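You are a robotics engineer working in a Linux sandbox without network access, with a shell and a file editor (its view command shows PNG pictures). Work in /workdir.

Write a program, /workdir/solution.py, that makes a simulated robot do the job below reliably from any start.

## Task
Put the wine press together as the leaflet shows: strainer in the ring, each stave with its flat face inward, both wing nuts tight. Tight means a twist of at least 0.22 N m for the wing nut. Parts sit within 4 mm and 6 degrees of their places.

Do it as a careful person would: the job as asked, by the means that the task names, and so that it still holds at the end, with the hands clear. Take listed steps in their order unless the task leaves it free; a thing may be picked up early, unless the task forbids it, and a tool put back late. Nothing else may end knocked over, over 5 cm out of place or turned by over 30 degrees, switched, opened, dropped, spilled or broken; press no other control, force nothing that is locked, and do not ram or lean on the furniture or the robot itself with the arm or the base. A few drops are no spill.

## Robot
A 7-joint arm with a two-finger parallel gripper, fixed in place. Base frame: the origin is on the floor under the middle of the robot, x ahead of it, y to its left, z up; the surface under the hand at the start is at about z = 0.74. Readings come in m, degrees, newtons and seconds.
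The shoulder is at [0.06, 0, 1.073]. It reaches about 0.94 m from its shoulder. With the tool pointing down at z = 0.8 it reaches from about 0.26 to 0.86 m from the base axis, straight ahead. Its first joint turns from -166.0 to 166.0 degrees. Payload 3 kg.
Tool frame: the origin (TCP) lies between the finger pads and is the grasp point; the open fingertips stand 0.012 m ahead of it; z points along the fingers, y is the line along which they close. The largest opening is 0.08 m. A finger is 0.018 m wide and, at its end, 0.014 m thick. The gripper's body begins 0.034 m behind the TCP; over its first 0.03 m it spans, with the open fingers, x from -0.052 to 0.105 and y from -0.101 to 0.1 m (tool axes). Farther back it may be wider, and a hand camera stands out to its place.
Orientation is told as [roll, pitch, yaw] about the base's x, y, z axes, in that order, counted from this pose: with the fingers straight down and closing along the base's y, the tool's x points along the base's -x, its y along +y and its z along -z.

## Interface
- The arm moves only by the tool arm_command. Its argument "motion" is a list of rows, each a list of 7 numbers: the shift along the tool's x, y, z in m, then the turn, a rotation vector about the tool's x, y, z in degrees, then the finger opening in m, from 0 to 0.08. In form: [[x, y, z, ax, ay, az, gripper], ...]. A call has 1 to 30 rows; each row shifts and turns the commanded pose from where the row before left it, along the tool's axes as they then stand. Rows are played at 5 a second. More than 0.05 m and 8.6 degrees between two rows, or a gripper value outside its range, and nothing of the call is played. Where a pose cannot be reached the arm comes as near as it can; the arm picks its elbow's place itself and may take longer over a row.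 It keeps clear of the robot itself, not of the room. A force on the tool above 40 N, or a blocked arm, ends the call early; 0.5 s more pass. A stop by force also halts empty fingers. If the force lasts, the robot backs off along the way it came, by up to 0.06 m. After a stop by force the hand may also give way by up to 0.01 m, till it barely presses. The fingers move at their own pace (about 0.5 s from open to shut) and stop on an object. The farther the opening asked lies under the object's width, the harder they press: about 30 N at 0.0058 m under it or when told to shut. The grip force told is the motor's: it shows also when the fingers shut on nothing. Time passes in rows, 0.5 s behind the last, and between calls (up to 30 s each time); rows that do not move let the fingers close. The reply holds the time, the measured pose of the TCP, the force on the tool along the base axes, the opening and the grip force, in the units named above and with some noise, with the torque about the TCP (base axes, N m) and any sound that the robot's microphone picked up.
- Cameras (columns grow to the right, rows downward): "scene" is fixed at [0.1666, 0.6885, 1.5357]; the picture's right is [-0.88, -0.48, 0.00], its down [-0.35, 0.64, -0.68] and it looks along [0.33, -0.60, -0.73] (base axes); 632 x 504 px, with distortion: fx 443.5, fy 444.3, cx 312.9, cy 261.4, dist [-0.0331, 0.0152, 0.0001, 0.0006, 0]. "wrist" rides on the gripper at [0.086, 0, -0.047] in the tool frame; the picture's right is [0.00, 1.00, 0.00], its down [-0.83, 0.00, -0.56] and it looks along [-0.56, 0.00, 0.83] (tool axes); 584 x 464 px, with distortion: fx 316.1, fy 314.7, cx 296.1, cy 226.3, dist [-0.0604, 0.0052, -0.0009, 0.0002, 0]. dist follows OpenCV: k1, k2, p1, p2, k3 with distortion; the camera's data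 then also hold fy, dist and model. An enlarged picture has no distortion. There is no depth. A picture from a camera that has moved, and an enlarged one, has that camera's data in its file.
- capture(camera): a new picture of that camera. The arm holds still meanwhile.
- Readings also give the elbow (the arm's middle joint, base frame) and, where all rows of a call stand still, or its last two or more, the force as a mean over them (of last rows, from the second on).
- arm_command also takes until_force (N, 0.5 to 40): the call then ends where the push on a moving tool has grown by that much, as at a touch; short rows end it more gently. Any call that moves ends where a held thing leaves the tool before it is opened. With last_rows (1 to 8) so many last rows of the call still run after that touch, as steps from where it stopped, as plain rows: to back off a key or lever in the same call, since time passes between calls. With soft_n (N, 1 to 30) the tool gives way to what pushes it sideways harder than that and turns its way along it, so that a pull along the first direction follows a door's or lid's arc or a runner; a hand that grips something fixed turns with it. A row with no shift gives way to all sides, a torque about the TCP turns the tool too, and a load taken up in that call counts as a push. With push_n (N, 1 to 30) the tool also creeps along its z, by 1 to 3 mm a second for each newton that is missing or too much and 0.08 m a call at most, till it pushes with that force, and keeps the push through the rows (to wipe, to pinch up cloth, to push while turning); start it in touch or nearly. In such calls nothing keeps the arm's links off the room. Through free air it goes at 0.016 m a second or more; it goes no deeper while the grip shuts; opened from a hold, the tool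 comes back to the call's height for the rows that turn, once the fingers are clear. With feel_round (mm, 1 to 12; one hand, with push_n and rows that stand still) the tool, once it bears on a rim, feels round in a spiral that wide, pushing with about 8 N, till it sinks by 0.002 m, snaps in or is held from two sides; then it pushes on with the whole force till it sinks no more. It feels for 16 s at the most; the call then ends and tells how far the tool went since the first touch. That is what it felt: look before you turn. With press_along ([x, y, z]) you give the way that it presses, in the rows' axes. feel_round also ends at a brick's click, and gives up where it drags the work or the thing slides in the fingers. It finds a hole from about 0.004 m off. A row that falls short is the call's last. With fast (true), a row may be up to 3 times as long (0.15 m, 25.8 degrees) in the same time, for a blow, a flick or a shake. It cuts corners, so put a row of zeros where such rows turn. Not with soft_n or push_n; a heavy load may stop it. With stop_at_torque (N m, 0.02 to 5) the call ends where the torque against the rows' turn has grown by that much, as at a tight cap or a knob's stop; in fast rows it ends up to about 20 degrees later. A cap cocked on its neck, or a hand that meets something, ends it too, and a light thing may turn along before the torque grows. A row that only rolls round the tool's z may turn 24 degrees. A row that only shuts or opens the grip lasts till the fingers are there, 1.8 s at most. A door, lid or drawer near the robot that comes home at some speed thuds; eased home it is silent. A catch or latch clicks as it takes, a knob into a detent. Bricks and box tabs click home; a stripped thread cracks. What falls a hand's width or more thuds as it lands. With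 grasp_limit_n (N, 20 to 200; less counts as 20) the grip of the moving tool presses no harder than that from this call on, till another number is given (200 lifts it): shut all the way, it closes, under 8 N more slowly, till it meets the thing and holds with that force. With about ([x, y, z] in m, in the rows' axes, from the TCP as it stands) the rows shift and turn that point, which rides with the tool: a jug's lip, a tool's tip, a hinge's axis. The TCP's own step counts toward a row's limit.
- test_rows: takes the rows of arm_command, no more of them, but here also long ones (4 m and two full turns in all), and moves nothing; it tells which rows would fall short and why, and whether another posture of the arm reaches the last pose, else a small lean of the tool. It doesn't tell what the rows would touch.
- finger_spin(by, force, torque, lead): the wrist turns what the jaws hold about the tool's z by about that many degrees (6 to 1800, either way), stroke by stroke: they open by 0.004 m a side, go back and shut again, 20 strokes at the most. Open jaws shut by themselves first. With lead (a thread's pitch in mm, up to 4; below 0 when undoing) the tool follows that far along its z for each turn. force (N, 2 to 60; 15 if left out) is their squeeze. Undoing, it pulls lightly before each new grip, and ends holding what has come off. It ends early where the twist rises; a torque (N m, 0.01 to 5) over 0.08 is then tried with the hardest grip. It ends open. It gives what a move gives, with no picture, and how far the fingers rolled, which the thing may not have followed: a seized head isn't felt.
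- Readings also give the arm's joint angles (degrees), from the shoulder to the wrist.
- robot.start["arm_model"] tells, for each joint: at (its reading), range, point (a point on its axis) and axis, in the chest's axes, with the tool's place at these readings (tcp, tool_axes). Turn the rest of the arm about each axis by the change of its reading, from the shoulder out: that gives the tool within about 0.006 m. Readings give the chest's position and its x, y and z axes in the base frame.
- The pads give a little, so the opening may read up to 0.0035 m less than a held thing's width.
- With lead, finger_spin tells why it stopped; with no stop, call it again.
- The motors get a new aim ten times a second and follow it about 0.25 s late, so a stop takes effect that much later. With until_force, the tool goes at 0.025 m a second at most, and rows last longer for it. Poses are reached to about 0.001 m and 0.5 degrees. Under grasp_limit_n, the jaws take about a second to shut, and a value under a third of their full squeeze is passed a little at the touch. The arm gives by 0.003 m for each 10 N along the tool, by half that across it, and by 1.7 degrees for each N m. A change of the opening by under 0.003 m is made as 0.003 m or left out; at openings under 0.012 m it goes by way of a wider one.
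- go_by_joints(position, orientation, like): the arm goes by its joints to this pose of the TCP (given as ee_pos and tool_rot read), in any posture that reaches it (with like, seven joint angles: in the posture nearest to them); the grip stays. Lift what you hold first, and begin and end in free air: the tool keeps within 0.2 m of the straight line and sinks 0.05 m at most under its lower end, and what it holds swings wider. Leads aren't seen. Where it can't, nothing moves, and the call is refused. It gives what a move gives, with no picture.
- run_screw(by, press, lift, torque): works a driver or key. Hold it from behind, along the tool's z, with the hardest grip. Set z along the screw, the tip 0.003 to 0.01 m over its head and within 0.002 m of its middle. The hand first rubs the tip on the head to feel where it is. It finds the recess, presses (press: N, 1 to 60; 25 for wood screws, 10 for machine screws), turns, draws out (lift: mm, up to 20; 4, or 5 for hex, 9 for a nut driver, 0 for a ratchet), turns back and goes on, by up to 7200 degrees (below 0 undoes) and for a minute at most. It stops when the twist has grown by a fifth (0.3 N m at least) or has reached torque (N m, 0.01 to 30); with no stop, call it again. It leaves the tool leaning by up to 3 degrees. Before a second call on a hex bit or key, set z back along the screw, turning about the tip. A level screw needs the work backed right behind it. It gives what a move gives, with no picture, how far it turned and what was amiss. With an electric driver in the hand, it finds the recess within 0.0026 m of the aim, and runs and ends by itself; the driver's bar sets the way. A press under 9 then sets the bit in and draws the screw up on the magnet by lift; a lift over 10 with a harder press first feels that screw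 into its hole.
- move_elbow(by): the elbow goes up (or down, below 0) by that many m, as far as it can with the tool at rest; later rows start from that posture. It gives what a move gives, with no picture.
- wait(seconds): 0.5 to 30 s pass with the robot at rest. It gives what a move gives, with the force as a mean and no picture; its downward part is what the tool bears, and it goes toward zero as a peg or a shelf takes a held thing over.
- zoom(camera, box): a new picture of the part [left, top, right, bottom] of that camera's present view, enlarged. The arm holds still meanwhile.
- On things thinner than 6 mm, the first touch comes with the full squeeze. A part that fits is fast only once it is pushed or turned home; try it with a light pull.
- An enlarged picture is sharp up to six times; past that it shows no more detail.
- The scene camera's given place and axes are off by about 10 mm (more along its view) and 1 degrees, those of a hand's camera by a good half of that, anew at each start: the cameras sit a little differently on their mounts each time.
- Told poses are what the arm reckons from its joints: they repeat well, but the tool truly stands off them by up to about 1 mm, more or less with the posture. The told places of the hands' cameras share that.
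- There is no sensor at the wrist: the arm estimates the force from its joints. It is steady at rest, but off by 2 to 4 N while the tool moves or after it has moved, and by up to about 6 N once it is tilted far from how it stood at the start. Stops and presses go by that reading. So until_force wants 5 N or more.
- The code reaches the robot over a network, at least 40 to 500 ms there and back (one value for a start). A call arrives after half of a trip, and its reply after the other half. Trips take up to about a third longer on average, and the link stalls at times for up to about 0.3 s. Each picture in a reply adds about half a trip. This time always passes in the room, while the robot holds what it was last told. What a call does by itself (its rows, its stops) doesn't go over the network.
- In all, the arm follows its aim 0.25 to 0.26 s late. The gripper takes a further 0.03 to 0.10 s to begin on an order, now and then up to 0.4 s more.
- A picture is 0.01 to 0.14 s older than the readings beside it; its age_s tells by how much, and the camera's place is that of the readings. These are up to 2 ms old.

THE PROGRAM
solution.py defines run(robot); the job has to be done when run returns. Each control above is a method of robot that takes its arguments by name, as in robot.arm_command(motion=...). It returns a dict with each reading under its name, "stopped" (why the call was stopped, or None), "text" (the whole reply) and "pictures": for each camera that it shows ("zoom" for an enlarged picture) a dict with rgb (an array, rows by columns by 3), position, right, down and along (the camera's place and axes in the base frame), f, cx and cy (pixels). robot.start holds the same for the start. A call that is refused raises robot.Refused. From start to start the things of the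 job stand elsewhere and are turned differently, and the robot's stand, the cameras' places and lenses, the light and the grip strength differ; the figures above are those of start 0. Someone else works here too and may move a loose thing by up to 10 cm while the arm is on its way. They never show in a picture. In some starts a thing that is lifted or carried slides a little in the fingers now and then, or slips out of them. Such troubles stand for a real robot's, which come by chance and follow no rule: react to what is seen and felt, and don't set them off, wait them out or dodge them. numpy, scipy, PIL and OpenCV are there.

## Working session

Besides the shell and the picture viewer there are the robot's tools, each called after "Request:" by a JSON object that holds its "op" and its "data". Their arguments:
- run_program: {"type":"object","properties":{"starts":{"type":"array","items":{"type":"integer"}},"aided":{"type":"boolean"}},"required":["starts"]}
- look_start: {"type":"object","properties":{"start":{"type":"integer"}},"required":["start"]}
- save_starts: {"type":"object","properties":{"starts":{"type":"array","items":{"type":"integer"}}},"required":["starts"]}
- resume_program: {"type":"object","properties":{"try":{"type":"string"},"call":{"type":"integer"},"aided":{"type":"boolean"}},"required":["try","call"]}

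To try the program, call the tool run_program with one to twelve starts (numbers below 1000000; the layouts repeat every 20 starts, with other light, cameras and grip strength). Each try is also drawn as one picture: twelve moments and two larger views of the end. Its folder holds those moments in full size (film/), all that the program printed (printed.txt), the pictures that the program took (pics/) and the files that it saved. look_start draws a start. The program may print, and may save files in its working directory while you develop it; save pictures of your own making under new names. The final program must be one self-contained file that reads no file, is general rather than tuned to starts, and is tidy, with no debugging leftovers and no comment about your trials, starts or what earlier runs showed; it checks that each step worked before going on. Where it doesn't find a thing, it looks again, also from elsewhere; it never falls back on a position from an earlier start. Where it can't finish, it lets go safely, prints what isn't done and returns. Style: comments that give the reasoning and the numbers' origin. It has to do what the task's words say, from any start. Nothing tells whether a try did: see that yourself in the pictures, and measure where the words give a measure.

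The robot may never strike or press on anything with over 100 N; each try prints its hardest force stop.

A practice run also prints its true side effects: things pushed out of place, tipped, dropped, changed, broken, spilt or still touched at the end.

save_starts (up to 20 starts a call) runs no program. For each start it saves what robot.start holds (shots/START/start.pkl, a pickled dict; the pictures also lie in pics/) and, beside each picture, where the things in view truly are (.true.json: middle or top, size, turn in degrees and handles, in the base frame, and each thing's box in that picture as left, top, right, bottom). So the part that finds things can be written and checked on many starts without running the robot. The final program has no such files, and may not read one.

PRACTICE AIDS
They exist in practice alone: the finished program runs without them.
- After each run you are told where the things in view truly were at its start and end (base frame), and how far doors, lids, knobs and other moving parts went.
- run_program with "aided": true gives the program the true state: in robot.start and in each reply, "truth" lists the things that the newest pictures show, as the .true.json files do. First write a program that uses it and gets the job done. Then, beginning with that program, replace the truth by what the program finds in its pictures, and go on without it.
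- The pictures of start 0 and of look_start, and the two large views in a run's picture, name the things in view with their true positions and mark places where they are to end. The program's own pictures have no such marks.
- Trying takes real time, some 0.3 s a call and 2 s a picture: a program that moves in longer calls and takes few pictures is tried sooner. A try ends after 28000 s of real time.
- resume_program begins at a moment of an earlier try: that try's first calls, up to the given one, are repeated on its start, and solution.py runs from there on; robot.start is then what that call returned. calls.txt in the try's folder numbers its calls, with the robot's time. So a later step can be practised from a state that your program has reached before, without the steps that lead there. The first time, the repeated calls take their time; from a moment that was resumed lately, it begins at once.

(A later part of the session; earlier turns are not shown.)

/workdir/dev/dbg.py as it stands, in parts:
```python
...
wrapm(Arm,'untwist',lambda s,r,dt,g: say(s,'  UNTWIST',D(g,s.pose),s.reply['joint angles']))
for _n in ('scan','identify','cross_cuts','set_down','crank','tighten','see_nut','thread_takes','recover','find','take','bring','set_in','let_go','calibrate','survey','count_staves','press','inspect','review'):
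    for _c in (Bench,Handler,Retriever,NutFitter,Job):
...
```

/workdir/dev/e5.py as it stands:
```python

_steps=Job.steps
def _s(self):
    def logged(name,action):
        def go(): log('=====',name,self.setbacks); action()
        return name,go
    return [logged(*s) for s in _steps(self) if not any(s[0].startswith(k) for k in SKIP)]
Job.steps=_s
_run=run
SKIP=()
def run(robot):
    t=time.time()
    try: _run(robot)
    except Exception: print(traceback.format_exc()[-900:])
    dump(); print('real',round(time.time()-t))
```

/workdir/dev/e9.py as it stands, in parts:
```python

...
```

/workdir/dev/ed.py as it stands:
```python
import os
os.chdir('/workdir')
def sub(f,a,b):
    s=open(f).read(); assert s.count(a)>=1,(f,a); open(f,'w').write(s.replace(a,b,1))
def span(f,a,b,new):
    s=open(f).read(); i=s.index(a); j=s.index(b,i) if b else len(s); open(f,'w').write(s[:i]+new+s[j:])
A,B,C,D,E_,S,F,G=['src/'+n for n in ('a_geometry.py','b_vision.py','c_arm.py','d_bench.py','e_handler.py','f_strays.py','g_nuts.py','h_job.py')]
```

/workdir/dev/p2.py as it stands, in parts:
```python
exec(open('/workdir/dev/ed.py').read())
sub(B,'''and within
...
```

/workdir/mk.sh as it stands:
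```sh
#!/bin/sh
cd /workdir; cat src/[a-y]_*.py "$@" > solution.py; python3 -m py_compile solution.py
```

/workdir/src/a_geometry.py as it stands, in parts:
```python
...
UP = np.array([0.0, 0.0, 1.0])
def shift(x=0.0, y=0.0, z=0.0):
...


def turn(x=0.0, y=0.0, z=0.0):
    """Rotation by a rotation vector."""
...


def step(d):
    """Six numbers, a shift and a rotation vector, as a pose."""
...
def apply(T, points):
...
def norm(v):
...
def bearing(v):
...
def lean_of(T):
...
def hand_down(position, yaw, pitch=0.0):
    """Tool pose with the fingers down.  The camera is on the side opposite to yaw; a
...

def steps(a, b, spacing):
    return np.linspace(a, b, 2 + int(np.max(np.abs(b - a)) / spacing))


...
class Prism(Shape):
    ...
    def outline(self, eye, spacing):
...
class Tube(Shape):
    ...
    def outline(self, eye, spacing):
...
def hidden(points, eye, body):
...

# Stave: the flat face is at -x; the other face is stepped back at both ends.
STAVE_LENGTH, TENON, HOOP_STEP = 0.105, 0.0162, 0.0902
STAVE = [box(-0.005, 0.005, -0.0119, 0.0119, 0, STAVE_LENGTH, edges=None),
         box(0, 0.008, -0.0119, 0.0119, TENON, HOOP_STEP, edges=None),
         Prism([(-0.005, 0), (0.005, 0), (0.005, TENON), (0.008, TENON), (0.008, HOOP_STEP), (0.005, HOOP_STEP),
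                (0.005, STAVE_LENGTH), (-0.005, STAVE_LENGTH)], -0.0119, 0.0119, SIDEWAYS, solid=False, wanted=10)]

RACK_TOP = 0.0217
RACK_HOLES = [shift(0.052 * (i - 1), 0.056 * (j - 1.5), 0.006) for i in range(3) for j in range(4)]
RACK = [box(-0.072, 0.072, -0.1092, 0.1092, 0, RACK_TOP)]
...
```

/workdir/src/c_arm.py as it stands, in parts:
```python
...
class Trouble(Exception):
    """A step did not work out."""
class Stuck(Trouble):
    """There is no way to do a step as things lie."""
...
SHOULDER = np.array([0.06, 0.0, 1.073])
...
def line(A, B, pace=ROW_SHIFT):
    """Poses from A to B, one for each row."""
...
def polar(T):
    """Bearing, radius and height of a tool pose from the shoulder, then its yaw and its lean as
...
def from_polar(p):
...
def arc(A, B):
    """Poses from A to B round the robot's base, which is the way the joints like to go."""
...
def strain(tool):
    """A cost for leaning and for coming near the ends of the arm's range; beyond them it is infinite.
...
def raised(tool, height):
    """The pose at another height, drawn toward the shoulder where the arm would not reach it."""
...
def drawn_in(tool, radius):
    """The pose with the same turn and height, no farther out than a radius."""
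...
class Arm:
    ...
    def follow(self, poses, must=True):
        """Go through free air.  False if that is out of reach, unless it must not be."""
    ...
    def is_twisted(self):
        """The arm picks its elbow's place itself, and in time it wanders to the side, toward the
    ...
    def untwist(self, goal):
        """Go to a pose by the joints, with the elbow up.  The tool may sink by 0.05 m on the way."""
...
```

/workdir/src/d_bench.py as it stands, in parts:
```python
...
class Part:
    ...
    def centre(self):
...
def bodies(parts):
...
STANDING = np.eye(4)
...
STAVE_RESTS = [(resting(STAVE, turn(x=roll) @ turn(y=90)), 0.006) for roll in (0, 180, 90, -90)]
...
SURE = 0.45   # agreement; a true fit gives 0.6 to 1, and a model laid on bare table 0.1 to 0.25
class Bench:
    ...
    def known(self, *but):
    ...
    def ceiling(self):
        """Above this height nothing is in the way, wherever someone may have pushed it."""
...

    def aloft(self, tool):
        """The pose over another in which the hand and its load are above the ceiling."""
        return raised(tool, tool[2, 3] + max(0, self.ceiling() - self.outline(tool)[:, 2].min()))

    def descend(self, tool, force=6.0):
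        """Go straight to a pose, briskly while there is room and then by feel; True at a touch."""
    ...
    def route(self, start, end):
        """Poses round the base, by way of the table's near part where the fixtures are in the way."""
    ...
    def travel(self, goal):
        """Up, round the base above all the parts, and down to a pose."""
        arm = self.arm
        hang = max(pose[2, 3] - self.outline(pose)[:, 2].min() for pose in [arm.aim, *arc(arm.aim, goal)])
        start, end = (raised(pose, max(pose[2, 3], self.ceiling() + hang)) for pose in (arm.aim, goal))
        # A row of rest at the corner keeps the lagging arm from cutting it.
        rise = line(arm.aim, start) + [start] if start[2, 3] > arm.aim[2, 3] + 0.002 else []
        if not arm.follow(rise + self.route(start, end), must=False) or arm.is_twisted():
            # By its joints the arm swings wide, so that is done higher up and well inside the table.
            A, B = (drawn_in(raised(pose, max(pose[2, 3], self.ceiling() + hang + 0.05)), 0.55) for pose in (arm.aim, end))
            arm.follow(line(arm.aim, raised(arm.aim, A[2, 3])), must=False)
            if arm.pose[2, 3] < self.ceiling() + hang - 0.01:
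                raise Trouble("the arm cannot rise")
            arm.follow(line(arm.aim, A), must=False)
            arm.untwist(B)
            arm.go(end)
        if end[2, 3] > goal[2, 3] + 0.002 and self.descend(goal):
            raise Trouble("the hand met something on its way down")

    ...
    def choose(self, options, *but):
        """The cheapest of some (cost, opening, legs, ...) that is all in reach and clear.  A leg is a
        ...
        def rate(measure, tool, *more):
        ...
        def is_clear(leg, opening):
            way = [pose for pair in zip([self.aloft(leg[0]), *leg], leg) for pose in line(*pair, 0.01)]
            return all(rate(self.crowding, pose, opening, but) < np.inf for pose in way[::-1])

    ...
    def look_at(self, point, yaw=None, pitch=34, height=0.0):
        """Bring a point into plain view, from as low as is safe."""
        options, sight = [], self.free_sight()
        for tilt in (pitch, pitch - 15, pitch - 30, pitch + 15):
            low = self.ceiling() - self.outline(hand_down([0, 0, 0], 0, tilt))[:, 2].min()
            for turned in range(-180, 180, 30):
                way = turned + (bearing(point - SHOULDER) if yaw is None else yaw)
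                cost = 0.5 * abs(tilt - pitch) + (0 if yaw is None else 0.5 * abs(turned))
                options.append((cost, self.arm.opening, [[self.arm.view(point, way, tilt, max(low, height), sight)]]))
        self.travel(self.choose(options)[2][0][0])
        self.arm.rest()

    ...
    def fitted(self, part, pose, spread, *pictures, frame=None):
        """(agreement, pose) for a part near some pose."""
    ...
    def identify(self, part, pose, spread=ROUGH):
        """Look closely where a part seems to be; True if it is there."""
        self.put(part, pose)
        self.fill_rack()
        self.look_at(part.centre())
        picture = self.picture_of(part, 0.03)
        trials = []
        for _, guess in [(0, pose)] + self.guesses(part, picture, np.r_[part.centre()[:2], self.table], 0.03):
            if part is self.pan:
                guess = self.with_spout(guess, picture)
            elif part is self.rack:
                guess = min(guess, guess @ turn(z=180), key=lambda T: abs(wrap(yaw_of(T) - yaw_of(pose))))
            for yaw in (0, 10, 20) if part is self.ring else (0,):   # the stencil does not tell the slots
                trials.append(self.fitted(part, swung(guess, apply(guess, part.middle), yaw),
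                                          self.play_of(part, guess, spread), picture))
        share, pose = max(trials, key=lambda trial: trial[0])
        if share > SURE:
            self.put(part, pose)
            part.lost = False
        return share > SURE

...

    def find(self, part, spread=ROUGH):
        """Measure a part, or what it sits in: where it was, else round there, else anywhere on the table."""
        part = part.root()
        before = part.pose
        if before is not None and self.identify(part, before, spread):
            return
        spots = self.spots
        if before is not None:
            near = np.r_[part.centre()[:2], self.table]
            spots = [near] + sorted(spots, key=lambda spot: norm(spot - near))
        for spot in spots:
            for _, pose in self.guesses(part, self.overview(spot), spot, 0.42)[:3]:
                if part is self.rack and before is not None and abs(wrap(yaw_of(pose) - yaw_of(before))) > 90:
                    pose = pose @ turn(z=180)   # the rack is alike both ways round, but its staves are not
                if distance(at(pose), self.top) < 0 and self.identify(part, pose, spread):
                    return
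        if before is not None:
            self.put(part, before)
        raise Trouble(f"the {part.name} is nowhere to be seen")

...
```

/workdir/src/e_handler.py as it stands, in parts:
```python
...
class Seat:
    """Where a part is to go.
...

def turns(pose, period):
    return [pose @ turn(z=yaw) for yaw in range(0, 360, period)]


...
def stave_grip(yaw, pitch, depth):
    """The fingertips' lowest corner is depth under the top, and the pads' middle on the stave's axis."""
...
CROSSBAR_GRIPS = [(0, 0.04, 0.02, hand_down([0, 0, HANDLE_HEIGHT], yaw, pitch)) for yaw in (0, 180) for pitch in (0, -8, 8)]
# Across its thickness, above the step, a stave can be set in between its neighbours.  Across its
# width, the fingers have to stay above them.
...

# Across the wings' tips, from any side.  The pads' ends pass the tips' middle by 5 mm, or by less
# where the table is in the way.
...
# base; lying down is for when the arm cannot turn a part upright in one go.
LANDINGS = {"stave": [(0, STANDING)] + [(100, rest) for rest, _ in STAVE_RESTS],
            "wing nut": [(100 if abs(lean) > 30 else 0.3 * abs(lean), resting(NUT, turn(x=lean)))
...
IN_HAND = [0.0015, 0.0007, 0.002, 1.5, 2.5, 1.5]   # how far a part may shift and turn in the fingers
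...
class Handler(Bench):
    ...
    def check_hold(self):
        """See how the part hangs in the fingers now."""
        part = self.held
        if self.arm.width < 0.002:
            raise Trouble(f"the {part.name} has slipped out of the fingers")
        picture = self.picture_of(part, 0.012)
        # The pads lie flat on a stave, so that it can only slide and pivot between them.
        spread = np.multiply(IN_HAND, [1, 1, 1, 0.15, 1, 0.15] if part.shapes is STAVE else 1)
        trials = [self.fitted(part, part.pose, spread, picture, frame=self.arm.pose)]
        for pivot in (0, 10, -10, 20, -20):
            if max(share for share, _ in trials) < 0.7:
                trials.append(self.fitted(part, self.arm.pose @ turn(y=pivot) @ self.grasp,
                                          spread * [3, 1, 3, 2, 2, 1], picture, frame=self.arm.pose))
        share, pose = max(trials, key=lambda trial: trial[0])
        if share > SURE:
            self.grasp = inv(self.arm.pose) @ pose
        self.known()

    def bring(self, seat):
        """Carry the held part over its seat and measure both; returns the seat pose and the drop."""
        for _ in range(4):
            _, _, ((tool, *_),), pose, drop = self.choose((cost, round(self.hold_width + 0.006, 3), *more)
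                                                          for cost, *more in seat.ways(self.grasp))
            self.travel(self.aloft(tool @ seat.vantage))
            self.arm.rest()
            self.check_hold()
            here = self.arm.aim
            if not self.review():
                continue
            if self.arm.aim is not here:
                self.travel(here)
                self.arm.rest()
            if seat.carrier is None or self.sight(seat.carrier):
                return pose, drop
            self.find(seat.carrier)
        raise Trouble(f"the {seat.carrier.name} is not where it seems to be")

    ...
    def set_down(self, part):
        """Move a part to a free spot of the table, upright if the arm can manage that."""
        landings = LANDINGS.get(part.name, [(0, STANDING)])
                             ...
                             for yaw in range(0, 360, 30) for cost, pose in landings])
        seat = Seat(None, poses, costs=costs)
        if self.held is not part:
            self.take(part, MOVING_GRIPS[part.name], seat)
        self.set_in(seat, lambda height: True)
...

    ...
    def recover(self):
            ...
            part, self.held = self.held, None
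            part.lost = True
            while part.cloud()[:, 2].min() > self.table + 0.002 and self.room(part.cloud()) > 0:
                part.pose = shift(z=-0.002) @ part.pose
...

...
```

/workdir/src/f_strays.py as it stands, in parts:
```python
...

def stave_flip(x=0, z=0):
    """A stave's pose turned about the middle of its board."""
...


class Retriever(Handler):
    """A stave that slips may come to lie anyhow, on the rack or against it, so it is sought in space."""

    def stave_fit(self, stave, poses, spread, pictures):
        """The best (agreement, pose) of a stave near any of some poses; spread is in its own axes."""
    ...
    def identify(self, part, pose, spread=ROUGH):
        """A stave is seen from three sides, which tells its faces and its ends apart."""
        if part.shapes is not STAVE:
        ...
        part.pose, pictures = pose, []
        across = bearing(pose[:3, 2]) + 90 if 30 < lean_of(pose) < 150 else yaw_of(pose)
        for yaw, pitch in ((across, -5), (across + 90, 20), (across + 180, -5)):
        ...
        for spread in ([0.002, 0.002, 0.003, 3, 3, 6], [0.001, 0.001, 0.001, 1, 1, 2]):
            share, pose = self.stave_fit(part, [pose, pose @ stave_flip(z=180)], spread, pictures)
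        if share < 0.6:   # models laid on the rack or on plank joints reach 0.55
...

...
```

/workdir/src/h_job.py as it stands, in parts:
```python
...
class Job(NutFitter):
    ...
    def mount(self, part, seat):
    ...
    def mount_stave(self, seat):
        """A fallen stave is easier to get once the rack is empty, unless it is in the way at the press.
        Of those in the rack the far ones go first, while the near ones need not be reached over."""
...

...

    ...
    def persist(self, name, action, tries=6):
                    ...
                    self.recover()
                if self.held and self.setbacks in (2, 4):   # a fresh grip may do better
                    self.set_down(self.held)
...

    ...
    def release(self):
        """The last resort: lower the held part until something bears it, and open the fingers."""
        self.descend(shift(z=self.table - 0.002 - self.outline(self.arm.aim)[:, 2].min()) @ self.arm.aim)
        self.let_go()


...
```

View /workdir/v/a.png

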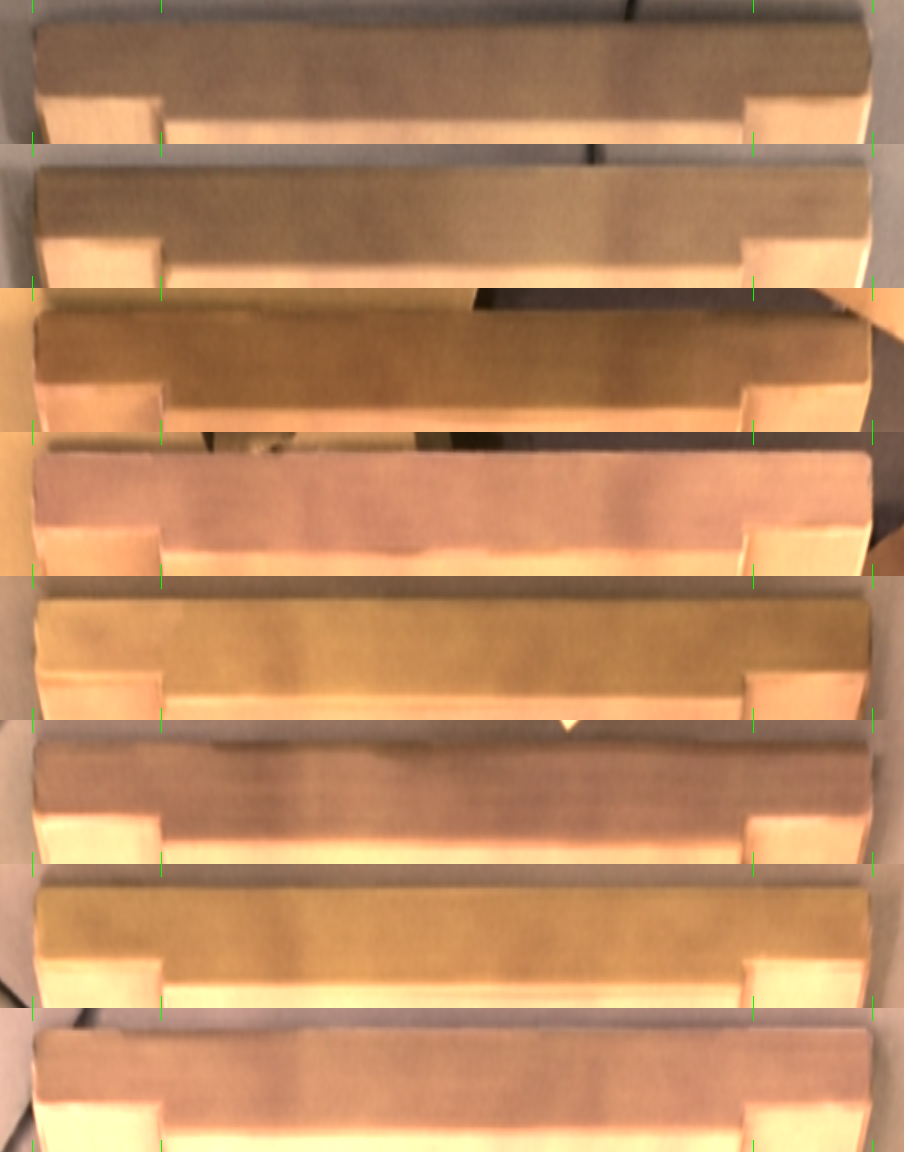

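```bash
cd /workdir && cat > /tmp/e.py <<'EOF'
exec(open('/workdir/dev/ed.py').read())
sub(A,'''# Stave: the flat face is at -x; the other face is stepped back at both ends.
STAVE_LENGTH, TENON, HOOP_STEP = 0.105, 0.0162, 0.0902
''','''# Stave: the flat face is at -x; the other face is stepped back alike at both ends.
STAVE_LENGTH, TENON, HOOP_STEP = 0.105, 0.016, 0.089
''')
sub(A,'''RACK_TOP = 0.0217
''','''OTHER_END_UP = shift(z=STAVE_LENGTH) @ turn(x=180)

RACK_TOP = 0.0217
''')
sub(A,'''wanted=10)]

OTHER''','''wanted=10)]
OTHER''')
span(S,'def stave_flip','class Retriever','')
span(S,'''            share, pose = self.stave_fit(part, [pose, pose @ stave_flip''','''    def find(''','''            share, pose = self.stave_fit(part, [pose, pose @ turn(z=180)], spread, pictures)
        if share < 0.6:   # models laid on the rack or on plank joints reach 0.55
            return False
        part.pose, part.lost = pose @ OTHER_END_UP if lean_of(pose) > 90 else pose, False
        return True

''')
sub(S,"which tells its faces and its ends apart","which tells its faces apart")
sub(S,"if 30 < lean_of(pose) < 150 else","if 30 < lean_of(pose) < 150 else")
# grips
span(E_,"# Across its thickness, above the step","# Across the wings' tips",'''# Across its thickness a stave can be set in between its neighbours.  A deep grip holds best, but next
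# to a post the hand has to stay higher, above the step.  Across its width, the fingers have to stay
# above the neighbours.
STAVE_GRIPS = [(cost + 0.1 * abs(pitch), width + 0.008, width, shift(middle) @ stave_grip(yaw + half, pitch, depth))
               for cost, width, middle, yaw, depth in ((0, 0.013, 0.0015, 90, 0.03), (12, 0.01, 0, 90, 0.0135),
                                                       (24, 0.0238, 0, 0, 0.016), (32, 0.0238, 0, 0, 0.009))
               for half in (0, 180) for pitch in range(-60, 61, 10)]

''')
sub(E_,'''LANDINGS = {"stave": [(0, STANDING)] + [(100, rest) for rest, _ in STAVE_RESTS],''','''LANDINGS = {"stave": [(0, STANDING), (0, OTHER_END_UP)] + [(100, rest) for rest, _ in STAVE_RESTS],''')
sub(E_,'''def turns(pose, period):''','''class Landing(Seat):
    """Spots of the table for a part.  If it is laid down, the hand has to get at it again with a lean of
    30 degrees, from which it can be stood up."""

    def __init__(self, part, poses, costs):
        super().__init__(None, poses, costs=costs)
        self.middle = part.middle

    def ways(self, grasp):
        for cost, legs, pose, drop in super().ways(grasp):
            if 45 < lean_of(pose) < 135:
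                legs = legs + [[hand_down(apply(pose, self.middle) + 0.015 * UP, bearing(pose[:3, 2]), 30)]]
            yield cost, legs, pose, drop


def turns(pose, period):''')
sub(E_,"        seat = Seat(None, poses, costs=costs)\n","        seat = Landing(part, poses, costs)\n")
sub(E_,"_, _, ((tool, *_),), pose, drop = self.choose((cost, round(self.hold_width + 0.006, 3), *more)\n                                                          for","_, _, ((tool, *_), *_), pose, drop = self.choose((cost, round(self.hold_width + 0.006, 3), *more)\n                                                             for")
span(E_,"        # The pads lie flat on a stave","        share, pose = max(trials, key=lambda trial: trial[0])\n        if share > SURE:\n            self.grasp",'''        spread, motions = np.array(IN_HAND), [shift(z=0.012), *(turn(y=pivot) for pivot in (10, -10, 20, -20))]
        if part.shapes is STAVE:
            # The pads lie flat on it, so that it can only slide and pivot.  The pivot shows at its far end.
            ends = apply(part.pose, [[0, 0, 0.003], [0, 0, STAVE_LENGTH - 0.003]])
            if hidden(ends, picture.eye, bodies(other for other in self.known(part) if other.shapes is STAVE)).any():
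                spread, motions = spread * [0, 0, 1, 0, 0, 0], motions[:1]
            spread = spread * [1, 1, 1, 0.15, 1, 0.15]
        trials = [self.fitted(part, part.pose, spread, picture, frame=self.arm.pose)]
        for motion in [np.eye(4), *motions]:
            if max(share for share, _ in trials) < 0.75:
                share, pose = self.fitted(part, self.arm.pose @ motion @ self.grasp, spread * [3, 1, 3, 2, 2, 1],
                                          picture, frame=self.arm.pose)
                trials.append((share - 0.05, pose))   # a far guess has to do clearly better
''')
sub(E_,"            part.lost = True\n            while","            part.lost, part.attempts = True, 0\n            while")
# travel
span(D,"        hang = max(pose[2, 3] - self.outline","        if end[2, 3] > goal",'''        safe = self.ceiling() + max(map(self.hang, [arm.aim, *arc(arm.aim, goal)]))
        start, end = (raised(pose, max(pose[2, 3], safe)) for pose in (arm.aim, goal))
        # A row of rest at the corner keeps the lagging arm from cutting it.
        rise = line(arm.aim, start) + [start] if start[2, 3] > arm.aim[2, 3] + 0.002 else []
        if not arm.follow(rise + self.route(start, end), must=False) or arm.is_twisted():
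            # By its joints the arm swings wide, so that is done higher up and well inside the table.
            plumb = [from_polar(polar(pose) * [1, 1, 1, 1, 0, 0]) for pose in (arm.aim, end)]
            high = max(arm.aim[2, 3], safe + 0.05, self.ceiling() + self.hang(plumb[0]) + 0.05)
            A, B = (drawn_in(raised(pose, high), 0.55) for pose in plumb)
            arm.follow(line(arm.aim, raised(arm.aim, high)), must=False)
            if arm.pose[2, 3] < safe - 0.01:
                raise Trouble("the arm cannot rise")
            arm.follow(arc(arm.aim, A), must=False)
            arm.untwist(B)
            arm.follow(arc(arm.aim, end))
''')
sub(D,'''    def aloft(self, tool):
        """The pose over another in which the hand and its load are above the ceiling."""
        return raised(tool, tool[2, 3] + max(0, self.ceiling() - self.outline(tool)[:, 2].min()))
''','''    def hang(self, tool):
        """How far the hand and its load reach down under the TCP."""
        return tool[2, 3] - self.outline(tool)[:, 2].min()

    def aloft(self, tool):
        """The pose over another in which the hand and its load are above the ceiling."""
        return raised(tool, max(tool[2, 3], self.ceiling() + self.hang(tool)))
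''')
sub(D,"low = self.ceiling() - self.outline(hand_down([0, 0, 0], 0, tilt))[:, 2].min()","low = self.ceiling() + self.hang(hand_down([0, 0, 0], 0, tilt))")
sub(D,"            return all(rate(self.crowding, pose, opening, but) < np.inf for pose in way[::-1])","            return strain(way[0]) < np.inf and all(rate(self.crowding, pose, opening, but) < np.inf for pose in way[::-1])")
span(G,'''        """A fallen stave is easier''',"    def steps(",'''        """A fallen stave goes first, since it is in the way; if it cannot be got at, it waits until the rack
        is emptier.  Of those in the rack the far ones go first, while the near ones need not be reached over."""
        waiting = sorted((stave for stave in self.staves if stave.carrier is not self.ring),
                         key=lambda stave: (stave.attempts, stave.carrier is not None, -norm(stave.centre() - SHOULDER)))
        for stave in waiting:
            with contextlib.suppress(Stuck):
                if self.held in (None, stave):
                    return self.mount(stave, seat)
        raise Stuck("no stave can be brought to the slot")

''')
sub(G,"tries=6","tries=10")
sub(G,"if self.held and self.setbacks in (2, 4):","if self.held and self.setbacks % 2 == 0:")
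sub(G,"self.descend(shift(z=self.table - 0.002 - self.outline(self.arm.aim)[:, 2].min()) @ self.arm.aim)","self.descend(raised(self.arm.aim, self.table + self.hang(self.arm.aim) - 0.002))")
EOF
python3 /tmp/e.py; sed -i "s/'cross_cuts',//g" dev/dbg.py; grep -n "stave_flip\|cross_cuts" -r src dev/dbg.py dev/e9.py; cat dev/t11.py | head -30
```

```text
from t10 import *
for run,k,ps,rack,table,stray,inr in cases():
    known=place(RACK,rack)+[i for T in inr for i in place(STAVE,T)]
    print(run,k,[(np.round(s['centre'],3).tolist(),s['tilt']) for s in stray])
    for it in range(len(stray)+1):
        c=at(rack); g=np.arange(-.16,.161,.004); pts=np.stack(np.meshgrid(g,g,np.arange(.006,.08,.004)),-1).reshape(-1,3)+c
        pts=pts[distance(pts,known)>.002]
        t=time.time(); poses=bar_poses(ps,pts,table,known,20); tr=[]
        for n,P in enumerate(poses):
            for roll in range(0,180,45):
                F=P@turn(z=roll); T=F@shift(*-MID)
                M,s=fit(ps,place(STAVE,T),F,[.003,.003,.008,3,3,12],known); T=M@T
                q=apply(T,surface(STAVE)); pen=min(distance(q,known).min(),q[:,2].min()-table)
                if -.004<pen<.004: tr.append((s,T,n,pen))
        if not tr: print('   none'); break
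        s,T,n,pen=max(tr,key=lambda x:x[0]); d=min([norm(apply(T,MID)-np.array(q['centre'])) for q in stray],default=9)
        print('  ',n,'->',round(s,2),apply(T,MID).round(3),round(lean_of(T)),'miss',round(d*1e3,1),'pen',round(pen*1e3,1),[len(Edges(p,place(STAVE,T),known).points) for p in ps],round(time.time()-t,1))
        if d>.01: break
        known=known+place(STAVE,T)
```

```bash
cd /workdir && (cd dev; nohup python3 t11.py > /tmp/t11.out 2>&1 &) ; sed -i "s/^SKIP=.*/SKIP=('ring','strainer','stave','hoop')/" dev/e5.py && ./mk.sh dev/dbg.py dev/e5.py && echo ok
```

```text
ok
```

Request:
{"op": "run_program", "data": {"starts": [6,15]}}

```text
start 6: the program ran to its end; ended at 769 s after 526 calls; force stops 0; side effects: none; picture: runs/027_start6/film.png
truly, at the start (base frame, m): press pan middle [0.451, 0.355, 0.838], turned -136.0 degrees; stave ring middle [0.235, 0.505, 0.75], turned 112.0 degrees; round strainer middle [0.848, 0.114, 0.756], turned -29.0 degrees; oak stave middle [0.642, 0.332, 0.798], turned -154.0 degrees; oak stave middle [0.667, 0.281, 0.798], turned -154.0 degrees; oak stave middle [0.691, 0.231, 0.798], turned -154.0 degrees; oak stave middle [0.716, 0.18, 0.798], turned -154.0 degrees; oak stave middle [0.689, 0.354, 0.798], turned -154.0 degrees; oak stave middle [0.714, 0.304, 0.798], turned -154.0 degrees; oak stave middle [0.738, 0.253, 0.798], turned -154.0 degrees; oak stave middle [0.762, 0.203, 0.798], turned -154.0 degrees; oak stave middle [0.736, 0.377, 0.798], turned -154.0 degrees; oak stave middle [0.76, 0.327, 0.798], turned -154.0 degrees; oak stave middle [0.785, 0.276, 0.798], turned -154.0 degrees; oak stave middle [0.809, 0.226, 0.798], turned -154.0 degrees; basket hoop middle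 [0.06, 0.615, 0.749], turned -24.0 degrees
truly, at the end (base frame, m): press pan middle [0.447, 0.35, 0.838], turned -139.0 degrees; stave ring middle [0.235, 0.505, 0.75], turned 112.0 degrees; round strainer middle [0.848, 0.114, 0.756], turned -29.0 degrees; oak stave middle [0.642, 0.332, 0.798], turned -154.0 degrees; oak stave middle [0.667, 0.281, 0.798], turned -154.0 degrees; oak stave middle [0.691, 0.231, 0.798], turned -154.0 degrees; oak stave middle [0.716, 0.18, 0.798], turned -154.0 degrees; oak stave middle [0.689, 0.354, 0.798], turned -154.0 degrees; oak stave middle [0.714, 0.304, 0.798], turned -154.0 degrees; oak stave middle [0.738, 0.253, 0.798], turned -154.0 degrees; oak stave middle [0.762, 0.203, 0.798], turned -154.0 degrees; oak stave middle [0.736, 0.377, 0.798], turned -154.0 degrees; oak stave middle [0.76, 0.327, 0.798], turned -154.0 degrees; oak stave middle [0.785, 0.276, 0.798], turned -154.0 degrees; oak stave middle [0.809, 0.226, 0.798], turned -154.0 degrees; basket hoop middle [0.06, 0.615, 0.749], turned -24.0 degrees
crossbar: the arm did not get to its aim (stopped in row 4: the held thing left the tool; the commanded pose is now the measured one)
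wing nut 1: the wing nut is not on its stud
wing nut 1: the fingers did not close on the wing nut
wing nut 1: the arm did not get to its aim (stopped in row 4: the held thing left the tool; the commanded pose is now the measured one)
wing nut 1: the arm did not get to its aim (stopped in row 3: the held thing left the tool; the commanded pose is now the measured one)
wing nut 1: the arm did not get to its aim (stopped in row 4: the held thing left the tool; the commanded pose is now the measured one)
wing nut 1: the arm did not get to its aim (stopped in row 3: the held thing left the tool; the commanded pose is now the measured one)
wing nut 1: the arm did not get to its aim (stopped in row 4: the held thing left the tool; the commanded pose is now the measured one)
wing nut 1: the arm did not get to its aim (stopped in row 4: the held thing left the tool; the commanded pose is now the measured one)
wing nut 1: the arm did not get to its aim (stopped in row 3: the held thing left the tool; the commanded pose is now the measured one)
wing nut 1: the arm did not get to its aim (stopped in row 4: the held thing left the tool; the commanded pose is now the measured one)
clearing the hand: the wing nut has slipped out of the fingers
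Not done: wing nut 1, wing nut 2
real 708

start 15: the program ran to its end; ended at 903 s after 556 calls; force stops 0; side effects: none; picture: runs/027_start15/film.png
truly, at the start (base frame, m): press pan middle [0.592, 0.445, 0.838], turned 46.0 degrees; stave ring middle [0.421, 0.298, 0.75], turned 39.0 degrees; round strainer middle [0.533, 0.175, 0.756], turned -175.0 degrees; oak stave middle [0.612, 0.257, 0.798], turned -135.0 degrees; oak stave middle [0.652, 0.217, 0.798], turned -135.0 degrees; oak stave middle [0.691, 0.178, 0.798], turned -135.0 degrees; oak stave middle [0.731, 0.138, 0.798], turned -135.0 degrees; oak stave middle [0.649, 0.294, 0.798], turned -135.0 degrees; oak stave middle [0.689, 0.254, 0.798], turned -135.0 degrees; oak stave middle [0.728, 0.214, 0.798], turned -135.0 degrees; oak stave middle [0.768, 0.175, 0.798], turned -135.0 degrees; oak stave middle [0.686, 0.331, 0.798], turned -135.0 degrees; oak stave middle [0.725, 0.291, 0.798], turned -135.0 degrees; oak stave middle [0.765, 0.251, 0.798], turned -135.0 degrees; oak stave middle [0.804, 0.211, 0.798], turned -135.0 degrees; basket hoop middle [0.086, 0.627, 0.749], turned -25.0 degrees
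truly, at the end (base frame, m): press pan middle [0.592, 0.445, 0.838], turned 46.0 degrees; stave ring middle [0.421, 0.298, 0.75], turned 39.0 degrees; round strainer middle [0.533, 0.175, 0.756], turned -175.0 degrees; oak stave middle [0.612, 0.257, 0.798], turned -135.0 degrees; oak stave middle [0.652, 0.217, 0.798], turned -135.0 degrees; oak stave middle [0.691, 0.178, 0.798], turned -135.0 degrees; oak stave middle [0.731, 0.138, 0.798], turned -135.0 degrees; oak stave middle [0.649, 0.294, 0.798], turned -135.0 degrees; oak stave middle [0.689, 0.254, 0.798], turned -135.0 degrees; oak stave middle [0.728, 0.214, 0.798], turned -135.0 degrees; oak stave middle [0.768, 0.175, 0.798], turned -135.0 degrees; oak stave middle [0.686, 0.331, 0.798], turned -135.0 degrees; oak stave middle [0.725, 0.291, 0.798], turned -135.0 degrees; oak stave middle [0.765, 0.251, 0.798], turned -135.0 degrees; oak stave middle [0.804, 0.211, 0.798], turned -135.0 degrees; basket hoop middle [0.086, 0.627, 0.749], turned -25.0 degrees
crossbar: the arm did not get to its aim (stopped in row 10: the held thing left the tool; the commanded pose is now the measured one)
wing nut 1: no pose of the hand is both in reach and clear
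wing nut 1: the wing nut is no longer where it was
wing nut 1: no pose of the hand is both in reach and clear
wing nut 1: the arm did not get to its aim (stopped in row 4: the held thing left the tool; the commanded pose is now the measured one)
wing nut 1: the arm did not get to its aim (stopped in row 4: the held thing left the tool; the commanded pose is now the measured one)
wing nut 2: no pose of the hand is both in reach and clear
wing nut 2: no pose of the hand is both in reach and clear
wing nut 2: no pose of the hand is both in reach and clear
wing nut 2: no pose of the hand is both in reach and clear
wing nut 2: no pose of the hand is both in reach and clear
wing nut 2: no pose of the hand is both in reach and clear
wing nut 2: no pose of the hand is both in reach and clear
wing nut 2: no pose of the hand is both in reach and clear
wing nut 2: no pose of the hand is both in reach and clear
wing nut 2: no pose of the hand is both in reach and clear
Not done: wing nut 2
real 887
```

```bash
cd /workdir; cat /tmp/t11.out | cut -c1-150 | head -40; grep -v "  fit " runs/027_start6/log.txt | awk '$1>90' | grep -v "^ *[0-9.]* find\|identify" | cut -c1-200 | head -120
```

```text
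022_start12 0 [([0.745, -0.429, 0.746], 90)]
   13 -> 0.91 [ 0.745 -0.428  0.747] 90 miss 1.7 pen -0.7 [141, 176, 53] 9.9
   2 -> 0.45 [ 0.585 -0.338  0.786] 82 miss 188.2 pen -0.4 [55, 119, 134] 12.8
022_start12 1 [([0.568, -0.243, 0.772], 90), ([0.745, -0.429, 0.746], 90)]
   19 -> 0.86 [ 0.568 -0.242  0.773] 90 miss 1.6 pen -1.3 [108, 82, 108] 11.5
   0 -> 0.85 [ 0.745 -0.428  0.747] 90 miss 1.9 pen -0.6 [141, 176, 54] 25.4
   1 -> 0.57 [ 0.657 -0.184  0.797] 8 miss 109.1 pen 2.2 [39, 4, 127] 9.4
022_start12 2 [([0.566, -0.243, 0.772], 90), ([0.745, -0.429, 0.746], 90), ([0.638, -0.269, 0.772], 90)]
   8 -> 0.67 [ 0.745 -0.428  0.751] 81 miss 5.2 pen -2.0 [79, 130, 29] 10.3
   3 -> 0.58 [ 0.566 -0.239  0.776] 88 miss 5.6 pen 1.1 [141, 59, 134] 10.0
   9 -> 0.49 [ 0.585 -0.338  0.787] 86 miss 88.4 pen -0.3 [54, 127, 141] 10.3
022_start12 3 [([0.566, -0.243, 0.772], 90), ([0.5, -0.331, 0.746], 90), ([0.745, -0.429, 0.746], 90), ([0.638, -0.269, 0.772], 90)]
   12 -> 0.9 [ 0.744 -0.428  0.748] 90 miss 1.9 pen -0.1 [139, 176, 61] 11.4
   0 -> 0.84 [ 0.499 -0.33   0.747] 90 miss 1.7 pen -0.4 [146, 145, 165] 10.0
   1 -> 0.84 [ 0.566 -0.243  0.773] 90 miss 1.3 pen -1.2 [104, 137, 122] 9.8
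   15 -> 0.51 [ 0.606 -0.402  0.787] 84 miss 134.2 pen -3.9 [59, 123, 65] 10.2
022_start4 0 []
   10 -> 0.39 [0.677 0.302 0.802] 82 miss 9000.0 pen -3.6 [19, 48, 44] 9.6
022_start4 1 [([0.523, 0.106, 0.754], 102)]
   0 -> 0.85 [0.523 0.105 0.755] 78 miss 1.1 pen -1.4 [96, 85, 115] 9.5
   6 -> 0.5 [0.569 0.012 0.82 ] 53 miss 124.1 pen -0.5 [6, 104, 56] 9.0
022_start4 2 [([0.565, 0.219, 0.804], 19), ([0.523, 0.105, 0.754], 102)]
   0 -> 0.82 [0.523 0.105 0.755] 78 miss 0.7 pen -1.3 [97, 87, 115] 19.9
   4 -> 0.45 [0.567 0.017 0.823] 54 miss 120.7 pen 0.8 [21, 79, 65] 9.2
022_start4 3 [([0.565, 0.219, 0.804], 19), ([0.523, 0.105, 0.754], 102), ([0.614, 0.063, 0.766], 90)]
   0 -> 0.92 [0.523 0.105 0.754] 79 miss 0.4 pen -2.0 [95, 98, 117] 10.8
   0 -> 0.84 [0.614 0.063 0.766] 90 miss 0.4 pen -2.6 [131, 142, 146] 9.2
   14 -> 0.54 [0.476 0.268 0.793] 15 miss 102.1 pen -1.9 [0, 0, 128] 15.2
  90.2   choose 0.4s cost 0 open 0.080 [[0.73, 94.87, -9.96, -0.85]]
  96.1 count_staves  9s 
  96.1 ===== crossbar 0
  96.1   choose 1.0s cost 0 open 0.040 [[0.72, 80.56, 0.0, -0.0], [0.53, 182.94, -0.0, 0.0]]
 103.1 review  1s True
 112.8   grip 0.0 31.1 | p [0.3339 0.67   0.8581] pol [81. -0.  0.] F [0.9, -0.3, 0.8] T [0.17, 0.32, -0.12] w 0.0201 
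 114.1 take crossbar 14s 
 114.1   choose 0.5s cost 0 open 0.026 [[0.53, 2.99, 0.09, 0.11]]
 115.8   STOP 21 {} | p [0.3336 0.6698 1.0167] pol [81. -0.  0.] F [0.4, 0.2, -0.6] T [-0.01, 0.02, 0.06] w 0.0 stopped in row 4: the held thing left the tool; th
 115.8 !! bring the arm did not get to its aim (stopped in row 4: the held thing left the tool; the commanded pose is now the measured one)
 115.8 !! set_in the arm did not get to its aim (stopped in row 4: the held thing left the tool; the commanded pose is now the measured one)
 117.9 recover  1s 
 117.9 ===== crossbar 1
 117.9   choose 0.2s cost 0 open 0.000 [[0.73, 86.5, -33.94, 2.07]]
 121.1   choose 0.5s cost 0 open 0.040 [[0.7, 62.79, 0.0, -0.0], [0.53, 182.94, -0.0, 0.0]]
 126.1 review  1s True
 135.6   grip 0.0 31.5 | p [0.3238 0.6493 0.8579] pol [63.  0. -0.] F [0.8, 0.8, -0.5] T [-0.12, 0.15, 0.05] w 0.0201 
 137.1 take crossbar 13s 
 137.1   choose 0.3s cost 0 open 0.026 [[0.53, 2.76, -0.09, -0.3]]
 142.8 review  1s True
 142.8 bring  9s 
 154.5   feel True left [ 0.1  0.5 -2.3] | p [0.4596 0.3456 0.9977] pol [ 3. -0. -0.] F [0.8, 0.8, -5.5] T [-0.12, -0.03, 0.0] w 0.0201 stopped in row 1: the force on the tool changed by
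 155.6 set_in  23s 
 158.2   grip 0.027 0.1 | p [0.4592 0.3463 0.9978] pol [ 3. -0. -0.] F [-0.7, 0.4, -0.2] T [-0.1, -0.14, 0.07] w 0.027 
 159.7 let_go  3s 
 161.9 inspect crossbar 2s (array([-0.0002, -0.0003,  0.0005]), np.float64(0.16248873127855928))
 161.9 ===== wing nut 1 0
 161.9   choose 0.3s cost 0 open 0.027 [[0.58, 0.02, -0.01, 34.0]]
 165.5   choose 29.2s cost 130 open 0.044 [[0.53, 110.21, -0.57, -0.83], [0.51, 19.42, 0.0, -0.0], [0.51, -70.0, 28.19, 10.26]]
 190.1 review  1s True
 200.5   feel False left [-0.2 -0.3 -0.3] | p [0.5479 0.2184 0.7559] pol [110.   0.  -1.] F [0.2, 0.7, 0.8] T [-0.04, 0.02, -0.05] w 0.044 
 207.2   grip 0.0 30.7 | p [0.5479 0.2185 0.7559] pol [110.   0.  -1.] F [0.2, 0.9, 0.5] T [-0.06, 0.01, -0.03] w 0.0139 
 208.7 take wing nut 56s 
 208.7   choose 1.0s cost 100 open 0.020 [[0.5, 110.04, -0.01, -0.26], [0.51, 20.0, -10.26, 28.19]]
 213.4 review  1s True
 213.4 bring  10s 
 220.2   feel False left [0.1 0.3 0.5] | p [0.5573 0.0854 0.7626] pol [110.  -1.   0.] F [1.1, 0.7, 0.0] T [-0.23, 0.2, -0.07] w 0.0138 
 223.9   feel False left [-0.6  0.2 -2.4] | p [0.5576 0.0855 0.756 ] pol [110.  -1.  -0.] F [2.1, -0.8, 4.0] T [-0.11, -0.07, -0.01] w 0.0138 
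 225.0 set_in  25s 
 227.6   grip 0.026 0.0 | p [0.5576 0.0856 0.7562] pol [110.  -1.   0.] F [1.0, 0.0, 0.0] T [-0.12, -0.03, -0.15] w 0.0258 
 228.9 let_go  3s 
 228.9   choose 0.2s cost 0 open 0.026 [[0.49, 115.53, -30.68, -14.65]]
 233.6 set_down wing nut 89s 
 233.6   choose 25.2s cost 130 open 0.044 [[0.51, 111.02, -2.58, -0.49], [0.5, 79.89, 14.77, -2.63], [0.51, -10.0, 5.21, 29.54]]
 255.5 review  1s True
 255.5   choose 3.2s cost 4 open 0.058 [[0.52, 200.51, -7.08, 18.93], [0.51, 79.57, -54.09, 9.96]]
 264.5 review  1s True
 275.0   feel False left [-0.1 -0.1  0. ] | p [0.5717 0.0972 0.7556] pol [201.  -7.  18.] F [1.3, 1.3, 0.1] T [-0.23, -0.01, 0.04] w 0.0578 
 277.8   grip 0.0 30.3 | p [0.5717 0.0973 0.7557] pol [201.  -7.  18.] F [1.3, 1.2, 0.1] T [-0.22, -0.01, 0.05] w 0.044 
 279.1 take wing nut 47s 
 279.1   choose 0.6s cost 4 open 0.050 [[0.51, 79.58, -54.33, 9.86]]
 287.6 review  1s True
 287.6 bring  9s 
 294.9   feel False left [-0.4 -0.6  0.2] | p [0.5626 0.093  0.7708] pol [ 80. -54.  10.] F [1.4, -0.3, -0.7] T [-0.28, -0.03, -0.18] w 0.044 
 300.7   feel True left [-1.  -0.2 -2.5] | p [0.5632 0.0926 0.7645] pol [ 79. -54.  10.] F [0.4, -0.5, 0.9] T [-0.29, -0.11, -0.18] w 0.044 stopped in row 1: the force on the tool changed by
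 301.9 set_in  22s 
 304.0   grip 0.056 0.0 | p [0.5632 0.0926 0.7645] pol [ 80. -54.  10.] F [0.8, 0.2, -0.4] T [-0.41, -0.04, -0.25] w 0.0561 
 305.6 let_go  3s 
 305.6   choose 0.2s cost 0 open 0.056 [[0.51, 85.08, -33.87, 2.92]]
 310.7 set_down wing nut 76s 
 310.7   choose 2.1s cost 0 open 0.058 [[0.51, 66.31, 18.31, -8.04], [0.42, -16.42, -5.65, -19.18]]
 317.6 review  1s True
 328.0   feel False left [-0.7  0.4 -0.2] | p [0.5619 0.0943 0.7642] pol [66. 18. -8.] F [-0.5, -0.1, -0.1] T [-0.05, -0.02, 0.1] w 0.0592 
 330.2   grip 0.0 30.9 | p [0.5619 0.0944 0.7642] pol [66. 18. -8.] F [-0.4, -0.1, -0.1] T [-0.06, -0.02, 0.11] w 0.0452 
 331.7 take wing nut 17s 
 331.7   choose 0.5s cost 0 open 0.051 [[0.42, 13.61, 4.71, -19.44]]
 336.8 review  1s True
 336.8 bring  9s 
 343.1   feel False left [-0.  -0.1  0.1] | p [0.3853 0.2725 0.9684] pol [65. 18. -8.] F [-0.6, 0.5, 0.5] T [-0.1, -0.07, 0.04] w 0.0452 
 349.2   feel True left [ 0.3 -0.1 -4. ] | p [0.3848 0.273  0.9605] pol [65. 18. -8.] F [0.3, 0.1, -1.0] T [-0.01, 0.05, 0.05] w 0.0452 stopped in row 2: the force on the tool changed by
 355.7   STOP 6 {'until_force': 5} | p [0.3838 0.273  0.9603] pol [ 15.   5. -19.] F [4.5, 1.6, -0.2] T [-0.27, 0.01, -0.02] w 0.0452 stopped in row 3: the force on the tool changed by
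 357.7 thread_takes  10s True
 357.7 set_in  34s 
 359.9   grip 0.057 0.1 | p [0.3829 0.2733 0.9601] pol [ 15.   5. -19.] F [0.3, 0.3, -1.7] T [0.07, 0.08, 0.03] w 0.0571 
 361.4 let_go  2s 
 361.4   choose 0.2s cost 0 open 0.080 [[0.44, 29.17, -7.31, 13.1]]
 365.1 see_nut wing nut 4s 0.007813295927601424
 365.1   choose 2.7s cost 3 open 0.080 [[0.45, 0.94, 2.64, -13.58]]
 374.0   feel False left [ 0.7 -0.2  0.9] | p [0.4292 0.2471 0.9779] pol [  1.   2. -13.] F [1.3, 0.8, -0.8] T [-0.11, -0.05, -0.05] w 0.0801 
 376.1   feel False left [ 0.5 -0.5  0.8] | p [0.4294 0.2474 0.958 ] pol [  1.   2. -13.] F [0.6, 0.4, -0.1] T [-0.27, -0.05, -0.04] w 0.0801 
 401.7 crank wing nut 34s (True, np.float64(-754.9070106511562))
 401.7   choose 0.2s cost 0 open 0.080 [[0.44, 0.01, -0.0, 15.0]]
 405.4 see_nut wing nut 4s 0.004137629794298367
 405.4   choose 2.5s cost 3 open 0.080 [[0.44, 1.17, 2.18, -13.47]]
 413.7   feel False left [-0.6  0.3 -0.4] | p [0.4302 0.244  0.9764] pol [  1.   2. -13.] F [0.6, 1.2, -1.1] T [-0.2, 0.0, 0.06] w 0.0801 
 415.8   feel False left [-0.8  0.4 -0.3] | p [0.4304 0.2439 0.9563] pol [  1.   2. -13.] F [0.3, 1.1, -0.5] T [-0.18, -0.08, 0.0] w 0.0801 
 428.4   STOP 74 {'until_force': 9} | p [0.4285 0.2505 0.9529] pol [  1.   2. -13.] F [1.1, 0.9, -1.6] T [-0.26, -0.01, 0.05] w 0.0801 stopped in row 7: the force on the tool changed by
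 429.5 crank wing nut 21s (False, np.float64(-1061.9592185733704))
 429.5   choose 0.2s cost 0 open 0.080 [[0.44, 0.01, -0.0, 15.0]]
 433.1 see_nut wing nut 4s 0.0018343725519340132
 433.1   choose 2.3s cost 3 open 0.080 [[0.39, 21.83, -3.4, -3.71]]
 442.0   feel False left [-0.7 -0.5 -0.9] | p [0.3489 0.3139 0.9747] pol [ 18.   3. -13.] F [0.1, 0.2, -0.3] T [-0.11, -0.1, 0.11] w 0.0801 
 444.1   feel False left [ 0.5 -0.9 -0.2] | p [0.3477 0.3143 0.954 ] pol [ 18.   3. -13.] F [0.1, 0.4, -1.4] T [-0.05, -0.03, 0.04] w 0.0801 
 445.7   STOP 47 {'until_force': 9} | p [0.3556 0.3065 0.9515] pol [ 20.  -1. -13.] F [-0.3, -0.1, -1.5] T [-0.1, 0.06, 0.08] w 0.0801 stopped in row 4: the force on the tool changed by
 446.8 crank wing nut 10s (False, np.float64(10.19057000166861))
 446.8   choose 0.2s cost 0 open 0.080 [[0.44, 29.17, -7.31, 13.1]]
 451.3 !! see_nut the wing nut is not on its stud
 454.6 recover  1s 
 454.6 ===== wing nut 1 1
 454.6   choose 0.2s cost 0 open 0.080 [[0.7, 86.39, -33.93, 2.14]]
 460.5   choose 5.6s cost 100 open 0.058 [[0.7, 55.2, 1.54, 3.27], [0.51, -69.42, -0.0, -0.0], [0.51, -70.0, 28.19, 10.26]]
 469.2 review  1s True
 479.8   feel False left [-0.2  0.1 -0.3] | p [0.7561 0.0622 0.7561] pol [56.  0. -1.] F [1.2, 0.9, 0.2] T [-0.23, 0.26, 0.12] w 0.058 
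 482.6   grip 0.0 30.9 | p [0.7561 0.0622 0.7561] pol [56.  0. -1.] F [1.3, 0.7, 0.2] T [-0.22, 0.25, 0.12] w 0.0452 
 484.1 take wing nut 19s 
 484.1   choose 0.7s cost 100 open 0.051 [[0.51, 49.56, -0.18, -0.11], [0.51, 50.0, -22.98, 19.28]]
 489.0 review  1s True
 489.0 bring  7s 
 495.9   feel False left [0.1 0.9 0.3] | p [0.5639 0.0919 0.7636] pol [50. -0. -1.] F [1.2, -0.1, 0.4] T [0.01, 0.11, 0.07] w 0.0452 
 500.7   feel False left [ 0.1 -0.1 -1.2] | p [0.564  0.093  0.7559] pol [50. -0. -1.] F [2.2, 1.6, 1.8] T [-0.27, 0.07, 0.09] w 0.0452 
 501.8 set_in  17s 
 503.9   grip 0.057 0.1 | p [0.5633 0.0926 0.7545] pol [50. -0. -1.] F [1.2, 1.9, 0.3] T [-0.15, 0.09, -0.07] w 0.0571 
 505.1 let_go  2s 
 505.1   choose 0.4s cost 0 open 0.057 [[0.51, 85.07, -33.87, 2.92]]
 510.9 set_down wing nut 43s 
 510.9   choose 3.5s cost 14 open 0.058 [[0.51, 48.66, -23.2, 19.8], [0.51, -70.23, -30.11, -10.82]]
 517.7 review  1s True
 528.3   feel False left [ 0.1 -0.  -0.4] | p [0.563  0.0984 0.7585] pol [ 49. -18.  16.] F [0.9, 1.0, 0.0] T [-0.15, 0.07, -0.07] w 0.0571 
 530.8   grip 0.0 30.8 | p [0.5629 0.0985 0.7583] pol [ 49. -18.  16.] F [0.8, 0.6, 0.2] T [-0.26, 0.07, 0.01] w 0.0105 
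 533.1   grip 0.058 0.1 | p [0.5629 0.0985 0.7583] pol [ 49. -18.  16.] F [0.8, 0.5, 0.2] T [-0.26, 0.08, 0.01] w 0.0576 
```

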